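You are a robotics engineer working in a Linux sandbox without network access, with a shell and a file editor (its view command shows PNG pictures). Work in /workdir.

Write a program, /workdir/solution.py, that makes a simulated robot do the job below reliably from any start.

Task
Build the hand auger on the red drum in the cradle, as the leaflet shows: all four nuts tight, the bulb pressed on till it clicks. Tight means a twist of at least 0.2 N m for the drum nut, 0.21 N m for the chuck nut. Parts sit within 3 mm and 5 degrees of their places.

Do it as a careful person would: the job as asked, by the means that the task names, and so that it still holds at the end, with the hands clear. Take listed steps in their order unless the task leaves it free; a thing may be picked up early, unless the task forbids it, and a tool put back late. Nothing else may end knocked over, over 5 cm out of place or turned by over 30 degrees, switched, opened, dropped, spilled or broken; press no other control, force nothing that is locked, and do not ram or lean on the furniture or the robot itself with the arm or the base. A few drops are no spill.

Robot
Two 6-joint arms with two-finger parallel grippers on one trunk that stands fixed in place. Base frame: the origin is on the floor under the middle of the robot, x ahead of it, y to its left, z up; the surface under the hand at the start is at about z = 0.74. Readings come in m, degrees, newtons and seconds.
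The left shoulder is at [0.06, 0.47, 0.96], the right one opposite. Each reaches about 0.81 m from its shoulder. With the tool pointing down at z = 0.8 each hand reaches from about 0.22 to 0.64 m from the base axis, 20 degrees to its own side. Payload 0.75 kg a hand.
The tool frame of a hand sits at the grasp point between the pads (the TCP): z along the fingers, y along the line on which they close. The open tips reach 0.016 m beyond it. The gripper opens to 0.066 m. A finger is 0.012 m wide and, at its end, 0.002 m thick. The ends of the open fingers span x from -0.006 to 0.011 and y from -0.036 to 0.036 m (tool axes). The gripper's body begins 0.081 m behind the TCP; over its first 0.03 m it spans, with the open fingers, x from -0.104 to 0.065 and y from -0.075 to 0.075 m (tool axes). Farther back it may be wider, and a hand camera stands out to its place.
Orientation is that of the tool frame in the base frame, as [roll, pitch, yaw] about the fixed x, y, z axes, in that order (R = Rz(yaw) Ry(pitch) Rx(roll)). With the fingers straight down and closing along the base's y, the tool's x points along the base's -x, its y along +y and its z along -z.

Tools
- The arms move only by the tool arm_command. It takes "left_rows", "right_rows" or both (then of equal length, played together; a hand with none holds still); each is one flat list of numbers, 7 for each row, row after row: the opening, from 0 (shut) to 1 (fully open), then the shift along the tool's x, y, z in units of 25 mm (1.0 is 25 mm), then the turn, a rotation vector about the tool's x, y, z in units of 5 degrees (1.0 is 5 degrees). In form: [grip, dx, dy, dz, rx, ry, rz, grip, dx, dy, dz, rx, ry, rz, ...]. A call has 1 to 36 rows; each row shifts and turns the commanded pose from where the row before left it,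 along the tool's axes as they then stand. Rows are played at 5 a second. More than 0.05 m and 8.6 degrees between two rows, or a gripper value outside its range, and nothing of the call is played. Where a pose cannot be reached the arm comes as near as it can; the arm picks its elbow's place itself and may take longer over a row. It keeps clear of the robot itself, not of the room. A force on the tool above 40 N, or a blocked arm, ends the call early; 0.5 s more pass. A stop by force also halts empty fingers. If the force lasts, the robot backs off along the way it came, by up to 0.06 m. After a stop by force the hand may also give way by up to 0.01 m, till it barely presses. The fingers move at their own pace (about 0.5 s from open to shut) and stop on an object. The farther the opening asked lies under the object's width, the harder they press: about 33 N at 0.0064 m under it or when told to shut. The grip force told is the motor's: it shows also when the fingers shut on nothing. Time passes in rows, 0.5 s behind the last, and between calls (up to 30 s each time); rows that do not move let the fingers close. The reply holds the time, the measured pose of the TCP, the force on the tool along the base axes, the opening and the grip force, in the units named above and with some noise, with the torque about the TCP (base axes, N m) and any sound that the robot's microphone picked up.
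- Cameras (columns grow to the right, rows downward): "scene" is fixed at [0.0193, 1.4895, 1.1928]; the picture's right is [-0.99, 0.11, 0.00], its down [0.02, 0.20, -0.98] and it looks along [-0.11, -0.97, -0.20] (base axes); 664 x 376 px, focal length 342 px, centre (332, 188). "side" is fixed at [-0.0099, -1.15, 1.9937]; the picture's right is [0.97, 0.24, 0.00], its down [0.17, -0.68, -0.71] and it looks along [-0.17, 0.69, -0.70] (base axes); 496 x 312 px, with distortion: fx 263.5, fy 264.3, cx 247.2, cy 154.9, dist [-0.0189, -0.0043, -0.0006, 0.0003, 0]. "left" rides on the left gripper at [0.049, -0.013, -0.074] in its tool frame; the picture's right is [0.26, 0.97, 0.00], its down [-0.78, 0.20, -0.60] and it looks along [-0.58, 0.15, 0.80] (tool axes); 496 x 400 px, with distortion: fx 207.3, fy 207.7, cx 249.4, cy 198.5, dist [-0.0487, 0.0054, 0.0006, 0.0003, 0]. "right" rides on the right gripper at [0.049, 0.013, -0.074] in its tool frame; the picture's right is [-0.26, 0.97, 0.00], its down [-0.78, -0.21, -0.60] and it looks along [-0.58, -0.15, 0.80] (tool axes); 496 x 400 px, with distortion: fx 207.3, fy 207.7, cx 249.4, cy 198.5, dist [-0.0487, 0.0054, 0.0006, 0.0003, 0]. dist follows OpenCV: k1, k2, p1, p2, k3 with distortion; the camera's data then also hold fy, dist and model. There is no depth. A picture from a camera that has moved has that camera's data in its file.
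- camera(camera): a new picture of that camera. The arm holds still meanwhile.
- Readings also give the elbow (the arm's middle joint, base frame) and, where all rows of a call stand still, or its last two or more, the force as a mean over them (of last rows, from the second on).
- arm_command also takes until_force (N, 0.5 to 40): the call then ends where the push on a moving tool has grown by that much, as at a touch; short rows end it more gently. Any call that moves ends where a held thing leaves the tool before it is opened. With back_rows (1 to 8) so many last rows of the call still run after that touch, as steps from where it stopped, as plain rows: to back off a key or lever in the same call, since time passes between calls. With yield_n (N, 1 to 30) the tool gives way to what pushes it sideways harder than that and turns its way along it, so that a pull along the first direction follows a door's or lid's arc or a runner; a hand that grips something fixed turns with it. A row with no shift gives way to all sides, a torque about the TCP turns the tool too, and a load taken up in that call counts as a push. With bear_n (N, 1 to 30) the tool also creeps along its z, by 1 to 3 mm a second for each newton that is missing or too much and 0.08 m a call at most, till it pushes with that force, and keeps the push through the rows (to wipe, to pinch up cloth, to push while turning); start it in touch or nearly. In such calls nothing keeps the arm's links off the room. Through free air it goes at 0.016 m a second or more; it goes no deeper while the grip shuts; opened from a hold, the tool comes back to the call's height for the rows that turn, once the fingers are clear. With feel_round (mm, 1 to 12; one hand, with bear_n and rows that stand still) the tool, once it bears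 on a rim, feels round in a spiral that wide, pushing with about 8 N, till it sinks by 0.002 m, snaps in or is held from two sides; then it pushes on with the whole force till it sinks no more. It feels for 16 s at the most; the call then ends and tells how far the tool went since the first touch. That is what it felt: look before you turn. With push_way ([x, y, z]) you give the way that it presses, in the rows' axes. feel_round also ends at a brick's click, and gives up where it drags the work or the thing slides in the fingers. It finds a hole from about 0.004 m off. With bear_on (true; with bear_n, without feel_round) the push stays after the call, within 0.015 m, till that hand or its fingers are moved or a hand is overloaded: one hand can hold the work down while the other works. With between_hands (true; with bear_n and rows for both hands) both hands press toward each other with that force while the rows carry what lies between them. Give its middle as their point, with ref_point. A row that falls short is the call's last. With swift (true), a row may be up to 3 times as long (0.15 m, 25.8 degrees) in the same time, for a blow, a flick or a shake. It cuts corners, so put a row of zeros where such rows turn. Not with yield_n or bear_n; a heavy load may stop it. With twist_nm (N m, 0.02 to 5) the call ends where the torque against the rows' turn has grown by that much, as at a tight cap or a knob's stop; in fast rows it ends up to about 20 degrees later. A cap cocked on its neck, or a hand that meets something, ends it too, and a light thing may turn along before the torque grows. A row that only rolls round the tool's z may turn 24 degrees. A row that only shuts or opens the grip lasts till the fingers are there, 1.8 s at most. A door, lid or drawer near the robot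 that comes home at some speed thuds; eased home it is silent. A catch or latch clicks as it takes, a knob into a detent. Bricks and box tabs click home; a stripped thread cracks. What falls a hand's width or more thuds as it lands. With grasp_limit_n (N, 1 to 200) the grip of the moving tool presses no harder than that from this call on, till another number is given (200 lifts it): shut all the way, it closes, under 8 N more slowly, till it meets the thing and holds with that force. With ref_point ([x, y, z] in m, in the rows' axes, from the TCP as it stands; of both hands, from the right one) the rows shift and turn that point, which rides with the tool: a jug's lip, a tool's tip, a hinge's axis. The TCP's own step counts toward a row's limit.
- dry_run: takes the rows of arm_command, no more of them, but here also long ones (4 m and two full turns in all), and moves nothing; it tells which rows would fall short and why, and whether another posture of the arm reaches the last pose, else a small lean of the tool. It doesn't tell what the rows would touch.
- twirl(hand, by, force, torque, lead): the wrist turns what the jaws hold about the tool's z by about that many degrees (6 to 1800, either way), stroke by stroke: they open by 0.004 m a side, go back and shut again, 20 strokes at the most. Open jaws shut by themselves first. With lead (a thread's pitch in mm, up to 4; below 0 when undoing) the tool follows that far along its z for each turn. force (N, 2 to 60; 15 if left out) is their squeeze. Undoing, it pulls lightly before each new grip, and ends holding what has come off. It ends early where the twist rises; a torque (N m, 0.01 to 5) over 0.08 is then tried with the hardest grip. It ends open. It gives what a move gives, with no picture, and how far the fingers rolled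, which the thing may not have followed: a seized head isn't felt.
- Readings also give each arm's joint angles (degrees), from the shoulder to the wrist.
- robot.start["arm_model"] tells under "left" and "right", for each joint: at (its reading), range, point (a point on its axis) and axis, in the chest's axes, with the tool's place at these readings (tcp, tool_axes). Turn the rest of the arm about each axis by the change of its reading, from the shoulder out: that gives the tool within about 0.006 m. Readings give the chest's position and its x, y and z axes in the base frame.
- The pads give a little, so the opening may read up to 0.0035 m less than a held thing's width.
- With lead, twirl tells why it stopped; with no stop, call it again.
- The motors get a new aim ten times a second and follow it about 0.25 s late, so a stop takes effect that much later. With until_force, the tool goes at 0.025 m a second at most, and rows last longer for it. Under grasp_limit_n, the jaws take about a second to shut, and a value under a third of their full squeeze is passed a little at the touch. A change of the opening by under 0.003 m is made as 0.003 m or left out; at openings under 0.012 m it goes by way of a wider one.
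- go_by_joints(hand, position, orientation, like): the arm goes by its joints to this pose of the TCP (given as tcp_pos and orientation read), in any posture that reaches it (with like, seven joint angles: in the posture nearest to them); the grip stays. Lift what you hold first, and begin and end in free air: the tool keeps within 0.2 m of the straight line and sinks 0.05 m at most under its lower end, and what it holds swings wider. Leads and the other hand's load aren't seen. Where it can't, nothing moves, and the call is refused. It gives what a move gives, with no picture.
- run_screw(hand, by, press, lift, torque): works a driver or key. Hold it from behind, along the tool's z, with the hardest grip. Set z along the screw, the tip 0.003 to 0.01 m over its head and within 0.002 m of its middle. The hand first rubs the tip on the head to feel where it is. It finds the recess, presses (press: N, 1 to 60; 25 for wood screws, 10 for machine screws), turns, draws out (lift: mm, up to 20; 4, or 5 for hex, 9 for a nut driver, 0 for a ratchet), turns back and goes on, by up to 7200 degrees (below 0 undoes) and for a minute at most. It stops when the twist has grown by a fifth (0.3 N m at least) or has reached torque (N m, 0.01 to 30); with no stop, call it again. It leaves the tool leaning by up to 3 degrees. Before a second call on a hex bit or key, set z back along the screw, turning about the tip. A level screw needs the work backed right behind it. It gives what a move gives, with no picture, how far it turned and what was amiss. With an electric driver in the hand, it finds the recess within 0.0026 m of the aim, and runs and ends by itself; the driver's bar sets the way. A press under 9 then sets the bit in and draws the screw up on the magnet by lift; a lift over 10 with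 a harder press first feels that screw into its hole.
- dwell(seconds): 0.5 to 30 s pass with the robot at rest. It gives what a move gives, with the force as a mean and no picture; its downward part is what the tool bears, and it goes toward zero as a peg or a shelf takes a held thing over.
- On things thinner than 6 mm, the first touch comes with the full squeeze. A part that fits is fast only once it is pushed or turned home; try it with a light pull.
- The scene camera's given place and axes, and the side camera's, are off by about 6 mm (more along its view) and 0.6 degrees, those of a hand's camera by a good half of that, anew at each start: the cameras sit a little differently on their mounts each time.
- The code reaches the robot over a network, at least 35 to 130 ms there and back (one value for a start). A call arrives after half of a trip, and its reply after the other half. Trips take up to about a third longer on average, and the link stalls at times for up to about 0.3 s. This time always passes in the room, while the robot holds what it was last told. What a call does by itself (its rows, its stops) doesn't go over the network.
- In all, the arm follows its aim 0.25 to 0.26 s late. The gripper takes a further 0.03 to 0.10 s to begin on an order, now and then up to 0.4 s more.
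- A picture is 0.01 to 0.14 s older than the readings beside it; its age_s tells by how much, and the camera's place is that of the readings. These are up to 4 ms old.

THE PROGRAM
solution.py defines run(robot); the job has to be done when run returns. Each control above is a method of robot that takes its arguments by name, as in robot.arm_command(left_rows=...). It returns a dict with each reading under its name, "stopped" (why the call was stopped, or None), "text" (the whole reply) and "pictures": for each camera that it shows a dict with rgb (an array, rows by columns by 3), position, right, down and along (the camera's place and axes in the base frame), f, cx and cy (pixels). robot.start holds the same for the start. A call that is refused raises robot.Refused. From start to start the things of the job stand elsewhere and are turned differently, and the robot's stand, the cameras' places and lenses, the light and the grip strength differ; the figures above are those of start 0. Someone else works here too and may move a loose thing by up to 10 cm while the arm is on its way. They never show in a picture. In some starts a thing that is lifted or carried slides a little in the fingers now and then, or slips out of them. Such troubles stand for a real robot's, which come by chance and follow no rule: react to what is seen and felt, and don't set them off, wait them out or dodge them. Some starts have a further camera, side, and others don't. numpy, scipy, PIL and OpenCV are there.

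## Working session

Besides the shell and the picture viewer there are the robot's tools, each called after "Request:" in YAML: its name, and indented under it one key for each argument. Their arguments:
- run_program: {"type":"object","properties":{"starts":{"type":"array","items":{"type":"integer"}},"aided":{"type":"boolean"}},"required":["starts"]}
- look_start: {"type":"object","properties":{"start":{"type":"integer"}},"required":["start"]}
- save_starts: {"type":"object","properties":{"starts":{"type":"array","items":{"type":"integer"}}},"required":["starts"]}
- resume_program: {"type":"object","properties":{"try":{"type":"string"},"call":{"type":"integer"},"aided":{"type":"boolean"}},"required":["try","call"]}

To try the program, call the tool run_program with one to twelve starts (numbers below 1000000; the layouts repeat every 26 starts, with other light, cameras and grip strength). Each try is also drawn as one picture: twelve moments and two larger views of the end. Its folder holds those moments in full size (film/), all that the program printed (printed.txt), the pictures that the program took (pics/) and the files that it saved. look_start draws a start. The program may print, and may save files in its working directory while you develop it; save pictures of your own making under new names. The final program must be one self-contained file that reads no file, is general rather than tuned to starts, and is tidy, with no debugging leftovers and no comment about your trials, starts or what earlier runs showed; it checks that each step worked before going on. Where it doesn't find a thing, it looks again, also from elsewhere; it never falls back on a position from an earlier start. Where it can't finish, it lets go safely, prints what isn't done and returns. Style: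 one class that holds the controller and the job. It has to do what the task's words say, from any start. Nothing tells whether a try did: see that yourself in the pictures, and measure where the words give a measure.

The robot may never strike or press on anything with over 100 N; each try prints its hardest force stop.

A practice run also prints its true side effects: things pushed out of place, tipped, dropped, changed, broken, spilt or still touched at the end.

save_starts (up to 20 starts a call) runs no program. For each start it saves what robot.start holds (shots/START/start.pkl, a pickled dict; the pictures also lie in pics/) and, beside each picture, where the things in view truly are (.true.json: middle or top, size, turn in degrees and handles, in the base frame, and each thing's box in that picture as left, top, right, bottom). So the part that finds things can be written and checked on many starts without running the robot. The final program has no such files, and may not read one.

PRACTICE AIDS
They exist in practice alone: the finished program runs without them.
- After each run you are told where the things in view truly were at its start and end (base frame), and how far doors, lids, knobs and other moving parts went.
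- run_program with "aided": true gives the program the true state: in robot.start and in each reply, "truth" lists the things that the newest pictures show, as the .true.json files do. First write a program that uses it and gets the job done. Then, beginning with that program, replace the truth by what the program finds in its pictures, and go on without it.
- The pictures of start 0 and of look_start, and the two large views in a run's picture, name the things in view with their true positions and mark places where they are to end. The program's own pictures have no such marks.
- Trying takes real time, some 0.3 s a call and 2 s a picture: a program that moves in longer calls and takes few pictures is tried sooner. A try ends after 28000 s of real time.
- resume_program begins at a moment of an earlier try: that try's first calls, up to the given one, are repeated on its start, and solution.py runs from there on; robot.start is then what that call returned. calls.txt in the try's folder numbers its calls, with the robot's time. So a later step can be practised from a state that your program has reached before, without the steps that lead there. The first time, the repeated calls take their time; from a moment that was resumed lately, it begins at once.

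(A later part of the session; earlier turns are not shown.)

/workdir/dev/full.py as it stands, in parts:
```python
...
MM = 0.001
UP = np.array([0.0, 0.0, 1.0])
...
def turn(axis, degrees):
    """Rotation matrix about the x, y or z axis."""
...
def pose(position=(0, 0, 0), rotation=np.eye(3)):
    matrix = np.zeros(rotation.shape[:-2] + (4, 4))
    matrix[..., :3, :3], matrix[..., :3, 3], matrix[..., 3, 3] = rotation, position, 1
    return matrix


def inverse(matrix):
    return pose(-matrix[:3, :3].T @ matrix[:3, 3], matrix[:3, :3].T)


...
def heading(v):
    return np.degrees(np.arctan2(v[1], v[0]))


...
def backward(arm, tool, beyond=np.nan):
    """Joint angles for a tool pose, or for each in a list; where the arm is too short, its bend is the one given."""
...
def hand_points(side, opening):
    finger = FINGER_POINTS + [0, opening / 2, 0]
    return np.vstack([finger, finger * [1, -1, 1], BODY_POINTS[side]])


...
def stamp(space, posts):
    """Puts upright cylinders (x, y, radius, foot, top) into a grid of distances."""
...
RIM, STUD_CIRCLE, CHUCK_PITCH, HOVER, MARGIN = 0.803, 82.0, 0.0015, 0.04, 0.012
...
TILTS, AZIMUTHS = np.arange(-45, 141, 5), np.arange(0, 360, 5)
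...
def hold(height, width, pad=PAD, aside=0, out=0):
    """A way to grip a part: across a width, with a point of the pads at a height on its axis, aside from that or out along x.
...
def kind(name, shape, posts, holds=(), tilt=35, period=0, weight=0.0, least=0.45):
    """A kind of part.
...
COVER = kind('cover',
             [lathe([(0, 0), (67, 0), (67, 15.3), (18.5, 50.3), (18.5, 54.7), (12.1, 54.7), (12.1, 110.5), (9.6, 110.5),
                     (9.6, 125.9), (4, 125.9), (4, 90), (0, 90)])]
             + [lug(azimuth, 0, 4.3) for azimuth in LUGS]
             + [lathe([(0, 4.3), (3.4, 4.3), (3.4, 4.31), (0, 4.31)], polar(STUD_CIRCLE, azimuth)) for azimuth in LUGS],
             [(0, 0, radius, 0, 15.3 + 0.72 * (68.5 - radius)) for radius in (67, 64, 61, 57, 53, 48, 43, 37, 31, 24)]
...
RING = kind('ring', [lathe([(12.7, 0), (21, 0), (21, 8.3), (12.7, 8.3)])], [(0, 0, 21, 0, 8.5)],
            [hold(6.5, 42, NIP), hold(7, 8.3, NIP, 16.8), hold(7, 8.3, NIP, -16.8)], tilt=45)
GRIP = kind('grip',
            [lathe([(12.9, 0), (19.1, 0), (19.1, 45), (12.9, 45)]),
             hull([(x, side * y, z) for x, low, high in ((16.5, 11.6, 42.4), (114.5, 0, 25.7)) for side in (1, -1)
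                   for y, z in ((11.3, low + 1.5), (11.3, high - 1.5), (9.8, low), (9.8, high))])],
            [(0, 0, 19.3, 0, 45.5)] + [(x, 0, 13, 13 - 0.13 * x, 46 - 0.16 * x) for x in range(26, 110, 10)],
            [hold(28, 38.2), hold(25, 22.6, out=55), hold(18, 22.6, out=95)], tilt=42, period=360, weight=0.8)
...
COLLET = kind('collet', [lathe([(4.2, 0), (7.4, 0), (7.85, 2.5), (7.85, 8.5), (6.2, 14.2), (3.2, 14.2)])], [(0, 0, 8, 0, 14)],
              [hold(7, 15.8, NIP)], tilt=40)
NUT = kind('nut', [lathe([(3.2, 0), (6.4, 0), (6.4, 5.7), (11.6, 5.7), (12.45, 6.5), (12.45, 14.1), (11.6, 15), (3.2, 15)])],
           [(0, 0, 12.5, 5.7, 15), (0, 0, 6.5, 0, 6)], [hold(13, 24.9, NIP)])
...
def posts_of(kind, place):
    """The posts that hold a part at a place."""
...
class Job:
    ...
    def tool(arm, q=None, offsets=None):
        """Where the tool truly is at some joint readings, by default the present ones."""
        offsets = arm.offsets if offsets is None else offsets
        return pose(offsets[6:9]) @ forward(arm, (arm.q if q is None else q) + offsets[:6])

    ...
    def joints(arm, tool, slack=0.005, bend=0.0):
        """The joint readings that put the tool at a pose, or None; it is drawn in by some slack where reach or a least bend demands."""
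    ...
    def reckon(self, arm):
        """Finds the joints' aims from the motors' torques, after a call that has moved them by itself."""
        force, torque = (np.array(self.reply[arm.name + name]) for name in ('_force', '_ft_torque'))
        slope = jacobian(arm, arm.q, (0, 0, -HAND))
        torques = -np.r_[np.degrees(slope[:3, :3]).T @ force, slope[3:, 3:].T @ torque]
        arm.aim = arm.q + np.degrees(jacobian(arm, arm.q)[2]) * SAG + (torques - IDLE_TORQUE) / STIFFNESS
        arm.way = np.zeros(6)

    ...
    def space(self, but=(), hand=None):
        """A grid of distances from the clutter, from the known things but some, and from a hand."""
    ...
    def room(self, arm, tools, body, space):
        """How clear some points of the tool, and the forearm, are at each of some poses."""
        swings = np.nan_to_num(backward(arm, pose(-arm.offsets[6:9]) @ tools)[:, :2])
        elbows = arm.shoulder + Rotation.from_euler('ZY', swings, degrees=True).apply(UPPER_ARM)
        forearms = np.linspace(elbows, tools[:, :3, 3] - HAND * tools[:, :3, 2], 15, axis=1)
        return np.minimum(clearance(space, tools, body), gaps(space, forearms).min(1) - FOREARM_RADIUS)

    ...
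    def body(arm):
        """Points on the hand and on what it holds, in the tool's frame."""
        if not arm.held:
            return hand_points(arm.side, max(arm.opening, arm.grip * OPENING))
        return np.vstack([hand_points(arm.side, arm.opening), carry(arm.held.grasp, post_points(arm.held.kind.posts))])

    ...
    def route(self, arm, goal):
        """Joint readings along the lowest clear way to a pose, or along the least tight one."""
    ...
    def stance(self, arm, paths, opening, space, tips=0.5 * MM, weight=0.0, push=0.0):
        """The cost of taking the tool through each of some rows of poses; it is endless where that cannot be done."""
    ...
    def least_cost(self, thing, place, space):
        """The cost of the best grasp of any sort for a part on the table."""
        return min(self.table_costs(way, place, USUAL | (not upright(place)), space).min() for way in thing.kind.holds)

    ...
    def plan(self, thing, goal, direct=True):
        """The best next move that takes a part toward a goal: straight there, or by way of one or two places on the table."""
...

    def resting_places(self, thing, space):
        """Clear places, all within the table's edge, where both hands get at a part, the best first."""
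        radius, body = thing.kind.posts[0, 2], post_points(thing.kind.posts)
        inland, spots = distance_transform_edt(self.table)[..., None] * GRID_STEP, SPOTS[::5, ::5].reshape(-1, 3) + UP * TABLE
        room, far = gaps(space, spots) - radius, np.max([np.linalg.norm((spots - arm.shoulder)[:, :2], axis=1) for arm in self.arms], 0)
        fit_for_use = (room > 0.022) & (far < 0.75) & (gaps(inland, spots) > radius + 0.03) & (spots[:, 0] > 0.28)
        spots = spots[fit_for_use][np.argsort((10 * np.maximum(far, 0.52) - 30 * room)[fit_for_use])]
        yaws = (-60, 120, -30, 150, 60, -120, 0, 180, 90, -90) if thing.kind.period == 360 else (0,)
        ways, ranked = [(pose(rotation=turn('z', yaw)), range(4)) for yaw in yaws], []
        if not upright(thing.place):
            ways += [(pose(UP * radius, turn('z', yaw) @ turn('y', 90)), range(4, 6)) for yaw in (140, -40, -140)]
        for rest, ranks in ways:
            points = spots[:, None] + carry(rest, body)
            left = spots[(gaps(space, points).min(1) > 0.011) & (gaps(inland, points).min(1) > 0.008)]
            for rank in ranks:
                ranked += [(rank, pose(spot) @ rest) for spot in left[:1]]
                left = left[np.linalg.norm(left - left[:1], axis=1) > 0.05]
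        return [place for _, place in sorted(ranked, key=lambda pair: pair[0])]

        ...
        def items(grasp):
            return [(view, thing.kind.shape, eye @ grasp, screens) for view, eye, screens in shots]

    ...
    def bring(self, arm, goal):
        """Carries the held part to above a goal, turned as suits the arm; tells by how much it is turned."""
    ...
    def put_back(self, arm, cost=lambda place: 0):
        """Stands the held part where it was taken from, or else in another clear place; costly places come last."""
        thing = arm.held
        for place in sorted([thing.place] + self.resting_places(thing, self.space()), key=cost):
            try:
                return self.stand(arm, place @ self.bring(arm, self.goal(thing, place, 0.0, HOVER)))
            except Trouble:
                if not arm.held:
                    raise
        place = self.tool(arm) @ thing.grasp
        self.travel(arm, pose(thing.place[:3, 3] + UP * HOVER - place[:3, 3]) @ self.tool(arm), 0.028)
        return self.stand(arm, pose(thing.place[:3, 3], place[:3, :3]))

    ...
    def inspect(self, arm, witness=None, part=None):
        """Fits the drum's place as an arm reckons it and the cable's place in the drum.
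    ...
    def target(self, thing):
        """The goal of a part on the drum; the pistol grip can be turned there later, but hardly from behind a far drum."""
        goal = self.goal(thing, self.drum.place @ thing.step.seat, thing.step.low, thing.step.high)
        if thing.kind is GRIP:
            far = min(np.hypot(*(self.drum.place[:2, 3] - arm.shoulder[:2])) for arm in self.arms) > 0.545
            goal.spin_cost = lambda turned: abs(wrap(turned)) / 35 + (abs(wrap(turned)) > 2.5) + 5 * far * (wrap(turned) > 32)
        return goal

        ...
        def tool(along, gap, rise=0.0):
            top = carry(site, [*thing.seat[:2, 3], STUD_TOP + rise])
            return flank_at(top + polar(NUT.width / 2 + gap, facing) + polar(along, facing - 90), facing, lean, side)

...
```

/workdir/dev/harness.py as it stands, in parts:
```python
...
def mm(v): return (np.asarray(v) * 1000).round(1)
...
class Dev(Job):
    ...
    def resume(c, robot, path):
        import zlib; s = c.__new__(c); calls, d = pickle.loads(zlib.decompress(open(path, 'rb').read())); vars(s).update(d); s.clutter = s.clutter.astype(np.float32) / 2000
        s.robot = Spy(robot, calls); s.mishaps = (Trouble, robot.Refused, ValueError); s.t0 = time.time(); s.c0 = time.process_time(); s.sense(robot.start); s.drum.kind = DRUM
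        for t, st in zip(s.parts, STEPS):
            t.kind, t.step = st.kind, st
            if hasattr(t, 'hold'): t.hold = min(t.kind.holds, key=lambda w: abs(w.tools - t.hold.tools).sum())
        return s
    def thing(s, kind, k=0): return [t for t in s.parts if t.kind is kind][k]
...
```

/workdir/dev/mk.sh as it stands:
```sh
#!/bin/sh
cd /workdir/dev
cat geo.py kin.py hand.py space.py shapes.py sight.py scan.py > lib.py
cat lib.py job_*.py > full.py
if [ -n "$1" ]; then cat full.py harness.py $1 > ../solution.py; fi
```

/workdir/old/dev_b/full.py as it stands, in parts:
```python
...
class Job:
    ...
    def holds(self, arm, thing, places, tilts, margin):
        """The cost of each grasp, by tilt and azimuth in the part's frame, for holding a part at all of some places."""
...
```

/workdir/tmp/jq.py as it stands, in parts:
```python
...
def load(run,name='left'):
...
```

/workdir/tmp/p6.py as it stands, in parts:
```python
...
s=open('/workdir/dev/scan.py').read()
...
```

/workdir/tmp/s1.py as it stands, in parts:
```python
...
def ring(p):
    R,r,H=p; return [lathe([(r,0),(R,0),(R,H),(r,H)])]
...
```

Request:
run_program:
  starts: [212,238,206,198]
  aided: true

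```text
start 212: the program ran to its end; ended at 2836 s after 1324 calls; force stops 0; side effects: none; picture: runs/062_start212/film.png
truly, at the start (base frame, m): cable coil middle [0.582, 0.264, 0.838], turned 87.0 degrees; drum cover middle [0.404, 0.321, 0.804], turned -8.0 degrees; thrust ring middle [0.604, 0.096, 0.744], turned -152.0 degrees; pistol grip middle [0.603, -0.148, 0.763], turned -153.0 degrees; cable collet middle [0.36, 0.114, 0.747], turned -37.0 degrees; drum nut middle [0.396, 0.063, 0.747], turned 136.0 degrees; drum nut middle [0.333, -0.176, 0.749], turned -163.0 degrees; drum nut middle [0.313, -0.113, 0.747], turned 128.0 degrees; chuck nut middle [0.306, -0.043, 0.758], turned 109.0 degrees; auger bulb middle [0.501, -0.148, 0.763], turned -137.0 degrees; auger parts board middle [0.4, -0.115, 0.749], turned -90.0 degrees; auger drum middle [0.538, 0.1, 0.787], turned -90.0 degrees; thick washer middle [0.407, -0.319, 0.758], turned -90.0 degrees; short sleeve middle [0.467, -0.319, 0.762], turned -90.0 degrees; thick washer middle [0.407, -0.373, 0.758], turned -90.0 degrees; short sleeve middle [0.467, -0.373, 0.762], turned -90.0 degrees
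truly, at the end (base frame, m): cable coil middle [0.525, 0.098, 0.882], turned 65.0 degrees; drum cover middle [0.518, 0.089, 0.866], turned 148.0 degrees; thrust ring middle [0.524, 0.099, 0.862], turned -128.0 degrees; pistol grip middle [0.506, 0.055, 0.889], turned -112.0 degrees; drum nut middle [0.486, 0.172, 0.814], turned -2.0 degrees; drum nut middle [0.481, 0.029, 0.814], turned 81.0 degrees; chuck nut middle [0.524, 0.099, 0.932], turned 167.0 degrees; auger bulb middle [0.525, 0.098, 0.993], turned 142.0 degrees; thumb nut middle [0.407, -0.481, 0.756], turned -90.0 degrees; thumb nut middle [0.407, -0.427, 0.756], turned -90.0 degrees; thick washer middle [0.407, -0.373, 0.758], turned -90.0 degrees; long sleeve middle [0.467, -0.481, 0.766], turned -90.0 degrees; long sleeve middle [0.467, -0.427, 0.766], turned -90.0 degrees; sleeve board middle [0.435, -0.4, 0.751], turned -90.0 degrees; thick washer middle [0.407, -0.319, 0.758], turned -90.0 degrees; short sleeve middle [0.467, -0.373, 0.762], turned -90.0 degrees
steps done 19

start 238: the program ran to its end; ended at 2030 s after 966 calls; force stops 0; side effects: ha grip is still touched; picture: runs/062_start238/film.png
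truly, at the start (base frame, m): cable coil middle [0.582, 0.264, 0.838], turned 87.0 degrees; drum cover middle [0.404, 0.321, 0.804], turned -8.0 degrees; pistol grip middle [0.603, -0.148, 0.763], turned -153.0 degrees; cable collet middle [0.36, 0.114, 0.747], turned -37.0 degrees; drum nut middle [0.396, 0.063, 0.747], turned 136.0 degrees; drum nut middle [0.333, -0.176, 0.749], turned -163.0 degrees; drum nut middle [0.313, -0.113, 0.747], turned 128.0 degrees; chuck nut middle [0.306, -0.043, 0.758], turned 109.0 degrees; auger bulb middle [0.501, -0.148, 0.763], turned -137.0 degrees; auger parts board middle [0.4, -0.115, 0.749], turned -90.0 degrees; auger drum middle [0.538, 0.1, 0.787], turned -90.0 degrees; thick washer middle [0.407, -0.319, 0.758], turned -90.0 degrees; short sleeve middle [0.467, -0.319, 0.762], turned -90.0 degrees; thick washer middle [0.407, -0.373, 0.758], turned -90.0 degrees; short sleeve middle [0.467, -0.373, 0.762], turned -90.0 degrees; sleeve board middle [0.435, -0.4, 0.751], turned -90.0 degrees
truly, at the end (base frame, m): cable coil middle [0.525, 0.098, 0.882], turned 65.0 degrees; drum cover middle [0.518, 0.088, 0.866], turned 148.0 degrees; thrust ring middle [0.604, 0.143, 0.744], turned -157.0 degrees; pistol grip middle [0.605, -0.005, 0.79], turned 90.0 degrees; cable collet middle [0.36, 0.114, 0.747], turned -37.0 degrees; drum nut middle [0.486, 0.173, 0.814], turned 162.0 degrees; drum nut middle [0.481, 0.029, 0.814], turned -46.0 degrees; chuck nut middle [0.306, -0.043, 0.758], turned 109.0 degrees; auger bulb middle [0.501, -0.148, 0.763], turned -137.0 degrees; auger drum middle [0.538, 0.099, 0.787], turned -92.0 degrees; auger parts board middle [0.401, -0.115, 0.749], turned -90.0 degrees; leaflet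 middle [0.809, 0.042, 0.873], turned -85.0 degrees; short sleeve middle [0.467, -0.319, 0.762], turned -90.0 degrees; field stack middle [0.61, -0.385, 0.763], turned -90.0 degrees; short sleeve middle [0.467, -0.373, 0.762], turned -90.0 degrees; sleeve board middle [0.435, -0.4, 0.751], turned -90.0 degrees
steps done 11

start 206: the program ran to its end; ended at 2341 s after 1181 calls; force stops 0; side effects: none; picture: runs/062_start206/film.png
truly, at the start (base frame, m): cable coil middle [0.554, 0.212, 0.838], turned 31.0 degrees; drum cover middle [0.343, 0.231, 0.804], turned 114.0 degrees; thrust ring middle [0.35, 0.061, 0.744], turned 50.0 degrees; pistol grip middle [0.482, -0.181, 0.763], turned 84.0 degrees; cable collet middle [0.461, -0.323, 0.747], turned 174.0 degrees; drum nut middle [0.359, -0.227, 0.756], turned 77.0 degrees; drum nut middle [0.616, -0.074, 0.747], turned 90.0 degrees; drum nut middle [0.345, -0.342, 0.747], turned -14.0 degrees; chuck nut middle [0.286, -0.04, 0.758], turned 92.0 degrees; auger bulb middle [0.365, -0.069, 0.763], turned 30.0 degrees; auger parts board middle [0.35, -0.215, 0.749], turned -90.0 degrees; auger drum middle [0.488, 0.0, 0.787], turned -90.0 degrees; short sleeve middle [0.417, -0.419, 0.762], turned -90.0 degrees; thick washer middle [0.357, -0.419, 0.758], turned -90.0 degrees; short sleeve middle [0.417, -0.473, 0.762], turned -90.0 degrees; thick washer middle [0.357, -0.473, 0.758], turned -90.0 degrees
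truly, at the end (base frame, m): cable coil middle [0.474, -0.001, 0.882], turned -16.0 degrees; drum cover middle [0.487, -0.002, 0.866], turned -92.0 degrees; thrust ring middle [0.475, -0.001, 0.862], turned -23.0 degrees; pistol grip middle [0.456, -0.045, 0.889], turned -113.0 degrees; drum nut middle [0.431, -0.071, 0.814], turned -98.0 degrees; drum nut middle [0.558, -0.003, 0.814], turned 77.0 degrees; drum nut middle [0.436, 0.073, 0.814], turned 89.0 degrees; chuck nut middle [0.475, -0.001, 0.932], turned 169.0 degrees; auger bulb middle [0.474, -0.001, 0.993], turned 127.0 degrees; thick washer middle [0.357, -0.473, 0.758], turned -90.0 degrees; thick washer middle [0.357, -0.419, 0.758], turned -90.0 degrees; thumb nut middle [0.357, -0.527, 0.756], turned -90.0 degrees; short sleeve middle [0.417, -0.473, 0.762], turned -90.0 degrees; long sleeve middle [0.417, -0.527, 0.766], turned -90.0 degrees; short sleeve middle [0.417, -0.419, 0.762], turned -90.0 degrees; sleeve board middle [0.385, -0.5, 0.751], turned -90.0 degrees
truly, parts that move: light switch rocker turns from -7 (shut) to 7 (open) degrees: 7 at the start, 7 to 7 on the way, 7 at the end
steps done 19

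start 198: the program ran to its end; ended at 2393 s after 1141 calls; force stops 3, the hardest at 40 N; side effects: none; picture: runs/062_start198/film.png
truly, at the start (base frame, m): cable coil middle [0.611, 0.325, 0.838], turned 0.0 degrees; drum cover middle [0.404, 0.257, 0.804], turned 173.0 degrees; thrust ring middle [0.344, 0.062, 0.744], turned 131.0 degrees; pistol grip middle [0.544, -0.124, 0.763], turned 94.0 degrees; cable collet middle [0.328, -0.145, 0.747], turned -131.0 degrees; drum nut middle [0.419, -0.149, 0.756], turned 64.0 degrees; drum nut middle [0.385, -0.295, 0.747], turned 175.0 degrees; drum nut middle [0.583, -0.243, 0.747], turned -1.0 degrees; chuck nut middle [0.42, 0.034, 0.758], turned -75.0 degrees; auger bulb middle [0.384, 0.13, 0.763], turned 166.0 degrees; auger parts board middle [0.407, -0.167, 0.749], turned -91.0 degrees; auger drum middle [0.538, 0.05, 0.787], turned -90.0 degrees; thick washer middle [0.407, -0.369, 0.758], turned -90.0 degrees; short sleeve middle [0.467, -0.369, 0.762], turned -90.0 degrees; thick washer middle [0.407, -0.423, 0.758], turned -90.0 degrees; short sleeve middle [0.467, -0.423, 0.762], turned -90.0 degrees
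truly, at the end (base frame, m): cable coil middle [0.524, 0.048, 0.882], turned -52.0 degrees; drum cover middle [0.519, 0.06, 0.866], turned 28.0 degrees; thrust ring middle [0.525, 0.049, 0.862], turned 14.0 degrees; pistol grip middle [0.508, 0.004, 0.889], turned -110.0 degrees; drum nut middle [0.481, -0.021, 0.814], turned -171.0 degrees; drum nut middle [0.608, 0.047, 0.814], turned 152.0 degrees; drum nut middle [0.486, 0.122, 0.814], turned -96.0 degrees; chuck nut middle [0.524, 0.049, 0.932], turned 145.0 degrees; auger bulb middle [0.524, 0.048, 0.993], turned 46.0 degrees; thumb nut middle [0.407, -0.477, 0.756], turned -90.0 degrees; thick washer middle [0.407, -0.423, 0.758], turned -90.0 degrees; thumb nut middle [0.407, -0.531, 0.756], turned -90.0 degrees; thick washer middle [0.407, -0.369, 0.758], turned -90.0 degrees; long sleeve middle [0.467, -0.477, 0.766], turned -90.0 degrees; sleeve board middle [0.435, -0.45, 0.751], turned -90.0 degrees; long sleeve middle [0.467, -0.531, 0.766], turned -90.0 degrees
steps done 19
```

```bash
cd /workdir; cp old/solution_061.py solution.py; sed -n '/===== 11slide_on/,$p' runs/062_start238/out.txt | cut -c1-230; echo; grep -n -B3 -A2 "stopped" runs/062_start198/out.txt | cut -c1-200; echo; sed -n '/===== 11slide_on/,/MARK 11/p' runs/062_start212/out.txt | cut -c1-200
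```

```text
[886 1842s 1734 214] ===== 11slide_on ring
[890 1847s 1738 215] find ring moved [-0. -0. -0.] 0.71 e[ 1. -4.  1.]
[890 1847s 1738 215] plan ring [605.  92. 741.] left cost inf hold 0 tilt -45 az 0 direct
[890 1847s 1746 221]   plan rake 0.99 7 [605.2 -53.5 741.8] [90, 90] end [605.2 142.  740.8]
[895 1868s 1762 229] find grip moved [-2.  0.  1.] 0.68 e[-2. -5.  2.]
[895 1868s 1766 232] plan grip [ 643. -132.  742.] right cost 32.68 hold 0 tilt 35 az 26 ('via', array([420.,  20., 740.]), array([0., 0., 1.]))
[897 1882s 1771 232]   confirm True [ 3.5  1.6 -2.4] [0.89] e[ 1. -4.  0.]
[899 1884s 1773 232]   confirm True [-0.1 -0.1  0.3] [0.88 0.78] e[ 1. -4.  0.]
[904 1890s 1777 233]   grasp 2.2 0.79 open 0.0378 28.0 lean [0.6 0.2] e[ 2. -3. -0.] yaw -152 -153.0
[906 1896s 1781 233]   grasp 0.7 0.77 open 0.0378 27.2 lean [ 0.1 -0.3] e[ 5. -3.  3.] yaw 179 180.0
[906 1896s 1781 233]   bring az -1 q [ 64.  51.  63. -38.  56.  82.] turned 0
[910 1904s 1786 233]   lower [ 0.7 -0.3  0.3] -> [-0.8 -2.3 -8.2] foot z -62.0 F [-7.7, -16.2, 9.3]
[918 1923s 1803 241] find grip moved [-2.  2.  2.] 0.58 e[ 2. -4.  2.]
[918 1923s 1811 248] plan grip [418.  22. 742.] left cost 6.74 hold 0 tilt 25 az -25 ('via', array([360.,  40., 740.]), array([0., 0., 1.]))
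[920 1940s 1817 248]   confirm True [ 1.5 -0.3 -1.7] [0.87] e[ 3. -4. -0.]
[922 1942s 1819 248]   confirm True [ 0.6  0.  -0.5] [0.89 0.75] e[ 4. -4. -1.]
[926 1946s 1823 248]   grasp 1.6 0.75 open 0.0381 27.6 lean [ 0.2 -0.8] e[ 4. -5. -1.] yaw -180 -180.0
[929 1955s 1833 250]   grasp 2.3 0.78 open 0.0381 27.8 lean [1.8 0.8] e[ 1. -4.  0.] yaw 59 60.0
[929 1955s 1833 250]   bring az -145 q [-45.  47.  67. -26.  74. 108.] turned 0
[933 1963s 1839 250]   lower [0.7 0.  0.7] -> [-0.1  1.  -6. ] foot z -64.2 F [-4.7, 6.6, 8.2]
[940 1976s 1854 256] find grip moved [1. 1. 1.] 0.73 e[ 3. -2.  1.]
[940 1976s 1854 257] plan grip [361.  41. 741.] right cost 3.69 hold 0 tilt 50 az 30 direct
[943 1993s 1861 257]   confirm True [2.9 0.2 0.4] [0.76] e[ 6. -2.  2.]
[945 1995s 1863 257]   confirm True [-0.4 -0.2  0.6] [0.75 0.79] e[ 5. -2.  2.]
[950 2000s 1867 257]   grasp 1.2 0.89 open 0.0378 28.0 lean [0.3 0.1] e[ 5. -1.  2.] yaw 59 61.0
[953 2013s 1877 258]   grasp 3.3 0.77 open 0.0378 27.3 lean [2.2 5.5] up6 e[ 2. -1. 14.] tilt6 yaw 89 89.0
[953 2013s 1877 258]   bring az 61 q [ 31.  56.  64.  62.  26. -82.] turned 0
[954 2013s 1878 258]   inspect [ 0.5  0.  -0.1] [-0.   0.1 -0. ] cable [0. 0.] part [ 0.  -0.   0.1] [-0.1  0.2  0.1] [1.   0.   0.79]
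[966 2030s 1893 262] TROUBLE a place is out of reach ['slide_on', 'present', 'fetch', 'rake_out', 'put_back', 'travel']
[966 2030s 1893 262] recover  [None, 'grip']
[966 2030s 1894 263] recover a place is out of reach [None, 'grip']
Stopped: a place is out of reach. Not done: put the thrust ring on; put the pistol grip on; point the pistol grip as in the leaflet; put the collet on; put the chuck nut on; tighten the chuck nut; press the bulb on; check how the 
[966 2030s 1895 263] recover  [None, 'grip']
The hands are not clear yet: a place is out of reach.
[966 2030s 1895 264] recover  [None, 'grip']
The hands are not clear yet: a place is out of reach.
[966 2030s 1896 265] end MB 529

109-[482 1293s 1229 148]   wrench [0.55] idle [-0.05  0.02] 0.0245
110-[485 1296s 1232 149]   inspect [0.6 0.3 0.8] [-0.2  0.2  1.5] cable [0. 0.] [0.75 0.   0.85] seat 4.2 ([0.608, 0.053, 0.814], 170.0, 0)
111-[493 1306s 1244 149]   wrench [0.22 0.64] idle [-0.05  0.02] 0.0245
112:  [494] stopped: stopped in row 5 (left hand): the force on the tool passed its limit at 40 N (the readings are from 
113-[498 1312s 1257 149]   inspect [ 0.4 -0.2  0.6] [-0.2  0.3  0.3] cable [0. 0.] [0.74 0.   0.83] seat 4.3 ([0.608, 0.05, 0.814], 166.0, 0)
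114-[508 1323s 1271 149]   wrench [0.49 0.44 0.46 0.37] idle [-0.05  0.02] 0.0241
115:  [510] stopped: stopped in row 3 (left hand): the force on the tool passed its limit at 40 N (the readings are from 
116-[513 1330s 1283 149]   inspect [0.6 0.1 0.4] [-0.2  0.2  1. ] cable [0. 0.] [0.75 0.   0.82] seat 4.2 ([0.608, 0.052, 0.814], 160.0, 0)
117-[519 1337s 1295 150]   wrench [0.52] idle [-0.05  0.02] 0.0247
--
123-[549 1372s 1346 151]   wrench [0.21 0.72] idle [-0.05  0.02] 0.0247
124-[552 1375s 1350 151]   inspect [0.5 0.3 0.5] [-0.2  0.3  1.5] cable [0. 0.] [0.73 0.   0.8 ] seat 4.3 ([0.608, 0.053, 0.814], 157.0, 0)
125-[560 1384s 1366 151]   wrench [0.19 0.35 0.39 0.43] idle [-0.05  0.02] 0.0245
126:  [561] stopped: stopped in row 5 (left hand): the force on the tool passed its limit at 40 N (the readings are from 
127-[564 1391s 1381 151] MARK 08
128-[564 1391s 1381 151] ===== 09fasten_nut nut

[731 1663s 1702 260] ===== 11slide_on ring
[757 1699s 1745 278] locate 12 ring 0.33 NONE | grip 0.71 e[ 2. -5.  2.] | collet 0.83 e[ 5. -4. -1.] | chuck 0.65 e[ 3. -3. -0.] | bulb 0.73 e[ 2. -4.  4.]
[793 1764s 1808 306] locate 28 ring 0.66 e[ 2. -6.  2.] | grip 0.75 e[ 0. -6.  1.] | collet 0.79 e[ 5. -4.  0.] | chuck 0.74 e[ 4. -3. -1.] | bulb 0.82 e[ 2. -5.  2.]
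[797 1794s 1821 306] find ring moved False 0.68 e[ 1. -4.  1.]
[797 1794s 1821 307] plan ring [605.  92. 741.] left cost inf hold 0 tilt -45 az 0 direct
[797 1794s 1828 313]   plan rake 1.06 7 [605.2 -54.  742.3] [90, 90] end [605.2 141.5 741.3]
[801 1812s 1843 319] find grip moved [-3.  1.  1.] 0.66 e[-3. -5.  2.]
[801 1812s 1846 322] plan grip [ 642. -132.  742.] right cost 10.35 hold 0 tilt 25 az 52 ('via', array([380.,  20., 740.]), array([0., 0., 1.]))
[803 1824s 1851 322]   confirm True [ 3.7  2.2 -2.1] [0.89] e[ 1. -3.  0.]
[805 1826s 1853 323]   confirm True [ 0.2  0.3 -0.2] [0.78 0.79] e[ 1. -3. -0.]
[809 1830s 1858 324]   grasp 1.4 0.71 open 0.0378 33.4 lean [-0.4 -0.1] e[ 2. -3.  1.] yaw -155 -154.0
[811 1839s 1865 325]   grasp 2.6 0.61 open 0.0378 33.3 lean [ 2.3 -1.7] e[ 4. -4.  1.] yaw 122 121.0
[811 1839s 1865 325]   bring az -34 q [ 65.  64.  35. -25.  85. 100.] turned 0
[815 1848s 1871 325]   lower [-0.5 -0.2  0.4] -> [-0.4 -1.7 -7.6] foot z -62.7 F [10.7, 24.3, -1.2]
[823 1866s 1889 332] find grip moved [-1.  3.  1.] 0.78 e[ 2. -2.  1.]
[823 1866s 1889 333] plan grip [379.  23. 741.] right cost 3.98 hold 0 tilt 50 az 88 direct
[826 1884s 1897 333]   confirm True [0.3 2.  0.9] [0.92] e[ 3. -0.  2.]
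[828 1886s 1899 333]   confirm True [ 0.  -0.2  0.3] [0.88 0.82] e[ 3. -0.  2.]
[832 1890s 1904 333]   grasp 1.2 0.83 open 0.0374 33.1 lean [-0.5  0. ] e[ 2. -0.  2.] yaw 116 117.0
[835 1901s 1913 334]   grasp 0.2 0.79 open 0.0374 31.9 lean [ 0.4 -0.4] e[ 2. -2.  1.] yaw 90 91.0
[835 1901s 1913 334]   bring az 61 q [ 30.  56.  63.  61.  28. -81.] turned 0
[836 1901s 1914 334]   inspect [ 0.2 -0.1 -1. ] [-0.   0.1  0. ] cable [0. 0.] part [0. 0. 0.] [0.1 0.  0.1] [0.9  0.   0.77]
[851 1931s 1942 337]   grasp 0.2 0.78 open 0.0374 32.7 lean [0.2 0.4] e[ 2. -0.  2.] yaw 117 118.0
[851 1931s 1942 337]   bring az 88 q [  47.   41.   93.   83.   31. -114.] turned 0
[855 1938s 1948 337]   lower [-0.8  0.1  0.2] -> [-2.9 -2.4 -6.9] foot z -61.5 F [-8.0, -8.8, 10.1]
[863 1954s 1958 338] find ring moved [ 2. -5.  0.] 0.54 e[ 4. -6.  2.]
[863 1954s 1959 339] plan ring [608. 136. 742.] left cost 6.35 hold 1 tilt 45 az -80 ('via', array([340., 200., 740.]), array([0., 0., 1.]))
[865 1960s 1963 339]   confirm True [ 0.3 -0.9  0.1] [0.66] e[ 4. -7.  2.]
[867 1962s 1965 339]   confirm True [ 0.1 -0.  -0.1] [0.65 0.7 ] e[ 4. -7.  2.]
[871 1966s 1969 339]   grasp 2.9 0.85 open 0.0088 33.0 lean [0.2 1.2] e[ 3. -7.  1.]
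[874 1977s 1979 339]   grasp 0.8 0.88 open 0.0088 33.1 lean [-0.6 -0.3] e[ 3. -4.  0.]
[874 1977s 1979 339]   bring az -189 q [-36.  50.  73. -18.  98. 157.] turned -110
[878 1984s 1984 339]   lower [ 0.7 -0.5  0.7] -> [-0.   1.  -6.5] foot z -63.8 F [-12.1, 9.5, 14.8]
[886 2003s 1998 340] find ring moved [ 1. -0. -0.] 0.8 e[ 4. -4. -0.]
[886 2003s 1999 342] plan ring [341. 200. 740.] left cost 0.8 hold 0 tilt 35 az 170 direct
[888 2011s 2004 342]   confirm True [-1.7  0.8 -0.9] [0.75] e[ 3. -4. -1.]
[890 2013s 2006 342]   confirm True [ 0.1 -0.   0.3] [0.75 0.7 ] e[ 3. -4. -1.]
[897 2021s 2012 342]   grasp 0.7 0.85 open 0.0406 33.0 lean [ 0.7 -0.5] e[ 3. -3. -1.]
[900 2033s 2024 343]   grasp 0.4 0.68 open 0.0406 33.0 lean [-0.   0.1] e[ 3. -5.  1.]
[900 2033s 2024 343]   bring az -40 q [-38.  25.  70.  -2.  52.   2.] turned 40
[903 2040s 2031 344]   grasp 0.7 0.75 open 0.0406 33.0 lean [-0.3  0.1] e[ 4. -6. -0.]
[905 2040s 2033 344]   inspect [ 0.  -1.7  0.9] [-0.1 -0.2 -1.8] cable [-0.1 -0. ] part [ 0.1 -0.1 -0.3] [ 0.   0.2 -0. ] wit [ 0.6 -1.2 -0.3] [0.89 0.88 0.76 0.83 0.24 0.96]
[913 2052s 2042 344]   lower [0.2 0.4 0. ] -> [ 0.1 -0.1  0.2] foot z 117.6 F [-1.6, -1.0, 3.1]
[919 2061s 2060 344]   lower [0.2 0.4 0. ] -> [-1.5  0.3 -3.1] foot z 54.7 F [3.4, -3.6, 8.7]
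[925 2072s 2070 345]   inspect [-0.5 -1.   0.6] [-0.1 -0.1 -1.9] cable [0.1 0.1] [0.82 0.74 0.98] seat 55.1 ([0.524, 0.099, 0.862], -128.0, 0)
[925 2072s 2070 345] MARK 11
```

```bash
cd /workdir; cat > tmp/q5.py <<'EOF'
import sys, pickle, time
src = open('/workdir/dev/full.py').read() + open('/workdir/dev/harness.py').read()
exec(compile(src, 'full', 'exec'))
D = '/workdir/runs/062_start238/'
log = pickle.load(open(D + 'log.pkl', 'rb')); last = [e for e in log if e['name'] == 'arm_command'][-1]['r']
V = {}
f = open(D + 'views.pkl', 'rb')
try:
    while True:
        v = pickle.load(f)
        if v.n > 940: V[v.n] = v
except EOFError: pass
class R:
    start = last; Refused = KeyError
def make():
    j = Dev.resume(R, D + 'state_10.pkl'); v = V[954]; arm = j.arms[1]; g = j.thing(GRIP); ring = j.thing(RING)
    g.hold = GRIP.holds[0]; g.grasp = g.taken = v.held[1]; g.score = .77; arm.held = g; arm.grip = 0.; arm.parked = False; j.arms[0].parked = True
    g.place = dict(v.things)['grip']; ring.place = pose([.6052, .142, .7408]); j.reckon(arm)
    return j, arm, g
if __name__ == '__main__':
    j, arm, g = make(); print('q', arm.q, 'held at', (j.tool(arm) @ g.grasp).round(3), 'from', g.place.round(3))
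    turns = pose(rotation=np.array([turn('z', a) for a in AZIMUTHS])); space = j.space()
    for place in [g.place] + j.resting_places(g, space):
        goal = j.goal(g, place, 0.0, HOVER); paths = np.array(goal.places) @ (turns @ inverse(g.grasp))[:, None]
        c = j.stance(arm, paths, g.hold.width + .004, space, -2 * MM, g.kind.weight)
        q = backward(arm, pose(-arm.offsets[6:9]) @ paths[0]) - arm.offsets[:6]
        print(mm(place[:2, 3]), round(heading(place[:3, 0])), c[0].round(1), 'any', c.min().round(1), AZIMUTHS[c.argmin()], q[0].round(), q[1].round(), mm(j.room(arm, paths[0], hand_points(-1, g.hold.width + .004), space)))
EOF
time python tmp/q5.py 2>&1 | cut -c1-200
```

```text
q [  29.69   56.47   66.78   82.78   26.57 -102.95] held at [[ 0.   -1.   -0.    0.61]
 [ 1.    0.    0.   -0.05]
 [-0.   -0.    1.    0.77]
 [ 0.    0.    0.    1.  ]] from [[ 0.5  -0.86 -0.01  0.36]
 [ 0.86  0.5   0.    0.04]
 [-0.   -0.01  1.    0.74]
 [ 0.    0.    0.    1.  ]]
[363.2  41. ] 60 inf any 1.2 90 [  70.   48.   94. -109.   33.  133.] [  70.   42.   95. -102.   32.  125.] [-4.9  3.7]
[520. -40.] -60 inf any 1.8 100 [53. nan nan nan nan nan] [53. nan nan nan nan nan] [-19.9 -15.5]
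[420.  80.] 120 inf any 0.7 290 [  46.   59.   69.   84.   37. -114.] [  46.   54.   71.   79.   38. -108.] [-2.2 -1.3]
[380.  40.] -30 inf any 1.7 170 [71. nan nan nan nan nan] [71. nan nan nan nan nan] [14.7 21.5]
[420.  20.] 150 inf any 0.7 250 [  37.   67.   50.   63.   71. -114.] [  37.   62.   53.   62.   72. -112.] [-2.3  2. ]
[360.  40.] 60 inf any 1.6 90 [  70.   48.   94. -109.   33.  134.] [  70.   42.   96. -103.   32.  127.] [-7.   1.5]
[420. 100.] -120 inf any 0.7 175 [53. nan nan nan nan nan] [53. nan nan nan nan nan] [-23.2 -20. ]
[340.  40.] 0 inf any 1.6 160 [78. nan nan nan nan nan] [ 78.  80.  16. -54. 100. 101.] [-26.9 -18.3]
[420.  20.] 180 inf any 0.7 220 [39. nan nan nan nan nan] [39. nan nan nan nan nan] [-11.8  -4.1]
[400.  40.] 90 inf any 0.8 325 [  54.   47.   96.  163.   21. -170.] [  54.   41.   97.  158.   17. -165.] [ 0.2 16.3]
[540. -60.] -90 inf any 1.8 125 [45. nan nan nan nan nan] [45. nan nan nan nan nan] [-14.2  -4.8]
[420.  80.] -60 inf any 0.7 110 [64. nan nan nan nan nan] [64. nan nan nan nan nan] [-6.   0.9]
[380. 180.] 120 inf any 1.9 350 [ 56.  71.  43.  67.  33. -86.] [ 56.  65.  46.  63.  34. -82.] [2.5 4.9]
[340. 180.] -30 inf any 1.0 150 [77. nan nan nan nan nan] [77. nan nan nan nan nan] [15.  21.5]
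[520. -40.] 150 inf any 1.8 250 [27. nan nan nan nan nan] [27. nan nan nan nan nan] [-2.6 21.5]
[340. 180.] 60 inf any 1.0 60 [ 77.  70.  45. -67.  40.  88.] [ 77.  64.  48. -64.  41.  84.] [-27.1 -13.5]
[600. -40.] -120 inf any 0.7 215 [37. nan nan nan nan nan] [37. nan nan nan nan nan] [ 0.6 13.7]
[340. 180.] 0 inf any 1.0 120 [80. nan nan nan nan nan] [80. nan nan nan nan nan] [-27.1 -18.3]
[600. -40.] 180 inf any 0.7 275 [27. nan nan nan nan nan] [27. nan nan nan nan nan] [ 2.5 21.3]
[340. 180.] 90 inf any 1.0 30 [  68.   61.   65. -112.    6.  114.] [ 68.  55.  67. -79.   6.  80.] [13.8 21.5]
[420. 100.] -90 inf any 0.7 145 [59. nan nan nan nan nan] [59. nan nan nan nan nan] [-14.5  -9.4]
[360. 180.] -60 inf any 1.3 180 [70. nan nan nan nan nan] [70. nan nan nan nan nan] [15.  21.5]
[420. 140.] 120 inf any 0.8 300 [ 50.  68.  48.  70.  36. -94.] [ 50.  63.  51.  67.  37. -90.] [-12.6  -8.5]
[520. -40.] -30 inf any 1.8 70 [57. nan nan nan nan nan] [57. nan nan nan nan nan] [-17.5 -14.5]
[420. 120.] 150 inf any 0.7 265 [45. nan nan nan nan nan] [45. nan nan nan nan nan] [-18.9 -19.1]
[560. -60.] 60 inf any 1.9 335 [  42.   51.   86. -147.   16.  152.] [  42.   46.   87. -138.   13.  142.] [ 0.5 21.5]
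[640.   0.] -120 inf any inf 0 [38. nan nan nan nan nan] [38. nan nan nan nan nan] [-2.   9.6]
[520. -40.] 0 inf any 1.8 40 [ 59.  79.  25. -57.  80.  98.] [ 59.  73.  30. -57.  80.  97.] [-11.4  -1.6]
[420. 160.] 180 inf any 2.3 250 [47. nan nan nan nan nan] [47. nan nan nan nan nan] [-19.9 -14.5]
[420. 100.] 90 inf any 0.7 325 [  56.   55.   77.  155.   10. -160.] [  56.   50.   79.  142.    7. -147.] [14.3 14.3]
[400. 180.] -90 inf any 2.6 165 [62. nan nan nan nan nan] [62. nan nan nan nan nan] [14.8 20.2]
[580. -40.] -60 inf any 0.8 165 [50. nan nan nan nan nan] [50. nan nan nan nan nan] [-39.7 -30.4]
[ 540. -100.] 120 inf any 1.6 250 [  22.   58.   69.   73.   55. -119.] [  22.   53.   71.   71.   57. -115.] [-7.7 19.5]
[580. -40.] -30 inf any 0.8 135 [53. nan nan nan nan nan] [53. nan nan nan nan nan] [-19.9 -15.1]
[420. 180.] 150 inf any inf 0 [48. nan nan nan nan nan] [48. nan nan nan nan nan] [-16.  -12.5]
[400. 180.] 60 inf any 2.6 15 [ 71.  76.  32. -58.  38.  74.] [ 71.  70.  36. -56.  39.  71.] [-6.6 12.8]
[580. -40.] 0 inf any 0.8 105 [54. nan nan nan nan nan] [54. nan nan nan nan nan] [-14.7 -10.1]
[400. 180.] 90 inf any 2.6 345 [63. 66. 53. -9.  4.  8.] [63. 61. 55. -5.  7.  3.] [11.  21.5]
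[600. -40.] -90 inf any 0.7 185 [43. nan nan nan nan nan] [43. nan nan nan nan nan] [-9.6 -1.2]
real	0m3.197s
user	0m3.047s
sys	0m0.174s
```

```bash
cd /workdir; python - <<'EOF'
p='dev/job_1.py'; s=open(p).read()
def sub(a,b):
    global s
    assert s.count(a)==1, a; s=s.replace(a,b)
sub('''    def resting_places(self, thing, space):
        """Clear places, all within the table's edge, where both hands get at a part, the best first."""
''','''    def resting_places(self, thing, space, yaws=None):
        """Clear places, all within the table's edge, where both hands get at a part, the best first; it is turned by one of some yaws."""
''')
sub('''        yaws = (-60, 120, -30, 150, 60, -120, 0, 180, 90, -90) if thing.kind.period == 360 else (0,)
''','''        if yaws is None:
            yaws = (-60, 120, -30, 150, 60, -120, 0, 180, 90, -90) if thing.kind.period == 360 else (0,)
''')
sub('''        for place in sorted([thing.place] + self.resting_places(thing, self.space()), key=cost):
            try:
                return self.stand(arm, place @ self.bring(arm, self.goal(thing, place, 0.0, HOVER)))
            except Trouble:
                if not arm.held:
                    raise
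''','''        for origin, yaws in (([thing.place], None), ([], range(5, thing.kind.period, 10))):
            for place in sorted(origin + self.resting_places(thing, self.space(), yaws), key=cost):
                try:
                    return self.stand(arm, place @ self.bring(arm, self.goal(thing, place, 0.0, HOVER)))
                except Trouble:
                    if not arm.held:
                        raise
''')
open(p,'w').write(s)
EOF
sh dev/mk.sh; diff old/solution_061.py dev/full.py; awk '{ if (length($0) > 140) print FNR": "length($0) }' dev/full.py
(cd tmp; timeout 420 python mock.py 12 > mock12.log 2>&1 &)
cat > tmp/q6.py <<'EOF'
exec(open('/workdir/tmp/q5.py').read().split("if __name__")[0])
j, arm, g = make(); ring = j.thing(RING)
def travel(arm, goal, *a, **k):
    assert j.joints(arm, goal) is not None
    path = j.route(arm, goal); tools = np.array([j.tool(arm, q) for q in path])
    print('travel', len(path), 'least room', mm(j.room(arm, tools, j.body(arm), j.space()).min()), 'lean', np.degrees(np.arccos((tools @ g.grasp)[:, 2, 2].clip(-1, 1))).max().round(1), 'q', path[-1].round())
    arm.q = path[-1]
def stand(arm, place):
    print('stand', mm(place[:3, 3]), round(heading(place[:3, 0])), 'reach', j.joints(arm, pose(-UP * .007) @ place @ inverse(g.grasp)) is not None); arm.held = None; g.place = place
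j.travel, j.stand, j.gauge_grasp = travel, stand, lambda arm: 0.0
space = j.space([ring]); t = time.time()
j.put_back(arm, lambda place: max(j.least_cost(ring, ring.place, stamp(space.copy(), posts_of(GRIP, place))), 3)); print('took', round(time.time() - t, 1))
j.plan(ring, j.target(ring)); j.plan(g, j.target(g))
for kind in (NUT, COVER, COLLET):
    th = j.thing(kind); print(kind.name, len(j.resting_places(th, j.space())), len(j.resting_places(th, j.space(), range(5, kind.period, 10))))
EOF
python tmp/q6.py 2>&1 | cut -c1-200
```

```text
1365,1366c1365,1366
<     def resting_places(self, thing, space):
<         """Clear places, all within the table's edge, where both hands get at a part, the best first."""
---
>     def resting_places(self, thing, space, yaws=None):
>         """Clear places, all within the table's edge, where both hands get at a part, the best first; it is turned by one of some yaws."""
1372c1372,1373
<         yaws = (-60, 120, -30, 150, 60, -120, 0, 180, 90, -90) if thing.kind.period == 360 else (0,)
---
>         if yaws is None:
>             yaws = (-60, 120, -30, 150, 60, -120, 0, 180, 90, -90) if thing.kind.period == 360 else (0,)
1520,1525c1521,1527
<         for place in sorted([thing.place] + self.resting_places(thing, self.space()), key=cost):
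<             try:
<                 return self.stand(arm, place @ self.bring(arm, self.goal(thing, place, 0.0, HOVER)))
<             except Trouble:
<                 if not arm.held:
<                     raise
---
>         for origin, yaws in (([thing.place], None), ([], range(5, thing.kind.period, 10))):
>             for place in sorted(origin + self.resting_places(thing, self.space(), yaws), key=cost):
>                 try:
>                     return self.stand(arm, place @ self.bring(arm, self.goal(thing, place, 0.0, HOVER)))
>                 except Trouble:
>                     if not arm.held:
>                         raise
travel 41 least room 8.3 lean 0.2 q [  66.   42.   96. -113.   27.  131.]
[886 2030s 13 12]   bring az 37 q [  66.   42.   96. -113.   27.  131.] turned 0
stand [380.  40. 740.] 65 reach True
took 12.7
[886 2030s 14 13] plan ring [605. 142. 741.] left cost 6.57 hold 1 tilt 45 az -80 ('via', array([340., 180., 740.]), array([0., 0., 1.]))
[886 2030s 14 13] plan grip [380.  40. 740.] left cost 3.8 hold 0 tilt 35 az 55 direct
nut 4 0
cover 0 0
collet 4 0
```

```bash
cd /workdir; for i in $(seq 80); do pgrep -f "mock.py 12" >/dev/null || break; sleep 5; done; cat tmp/mock12.log | cut -c1-400; grep -c "via" tmp/mock12/out.txt; tail -3 tmp/mock12/out.txt | cut -c1-160; grep -n "full.py\|solution.py" tmp/mock.py | cut -c1-160
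```

```text
12 steps 19 clock 1896 ['[869 1889s 185 211] recover  [None, None]\n']
1
[869 1889s 185 211] MARK 18
The auger is built.
[869 1889s 185 211] recover  [None, None]
2:exec(open('/workdir/dev/full.py').read()+open('/workdir/dev/harness.py').read())
```

```bash
cd /workdir; cp dev/full.py solution.py; python -c "
import solution, inspect; print(inspect.signature(solution.run), [n for n, v in vars(solution).items() if inspect.isclass(v) and v.__module__ == 'solution'])"; grep -c "pickle\|truth\|open(\|import os" solution.py; diff old/solution_061.py solution.py | grep -c '^[<>]'; tail -4 solution.py; rm -rf __pycache__
```

```text
(robot) ['Trouble', 'Job']
0
20


def run(robot):
    Job(robot).run()
```

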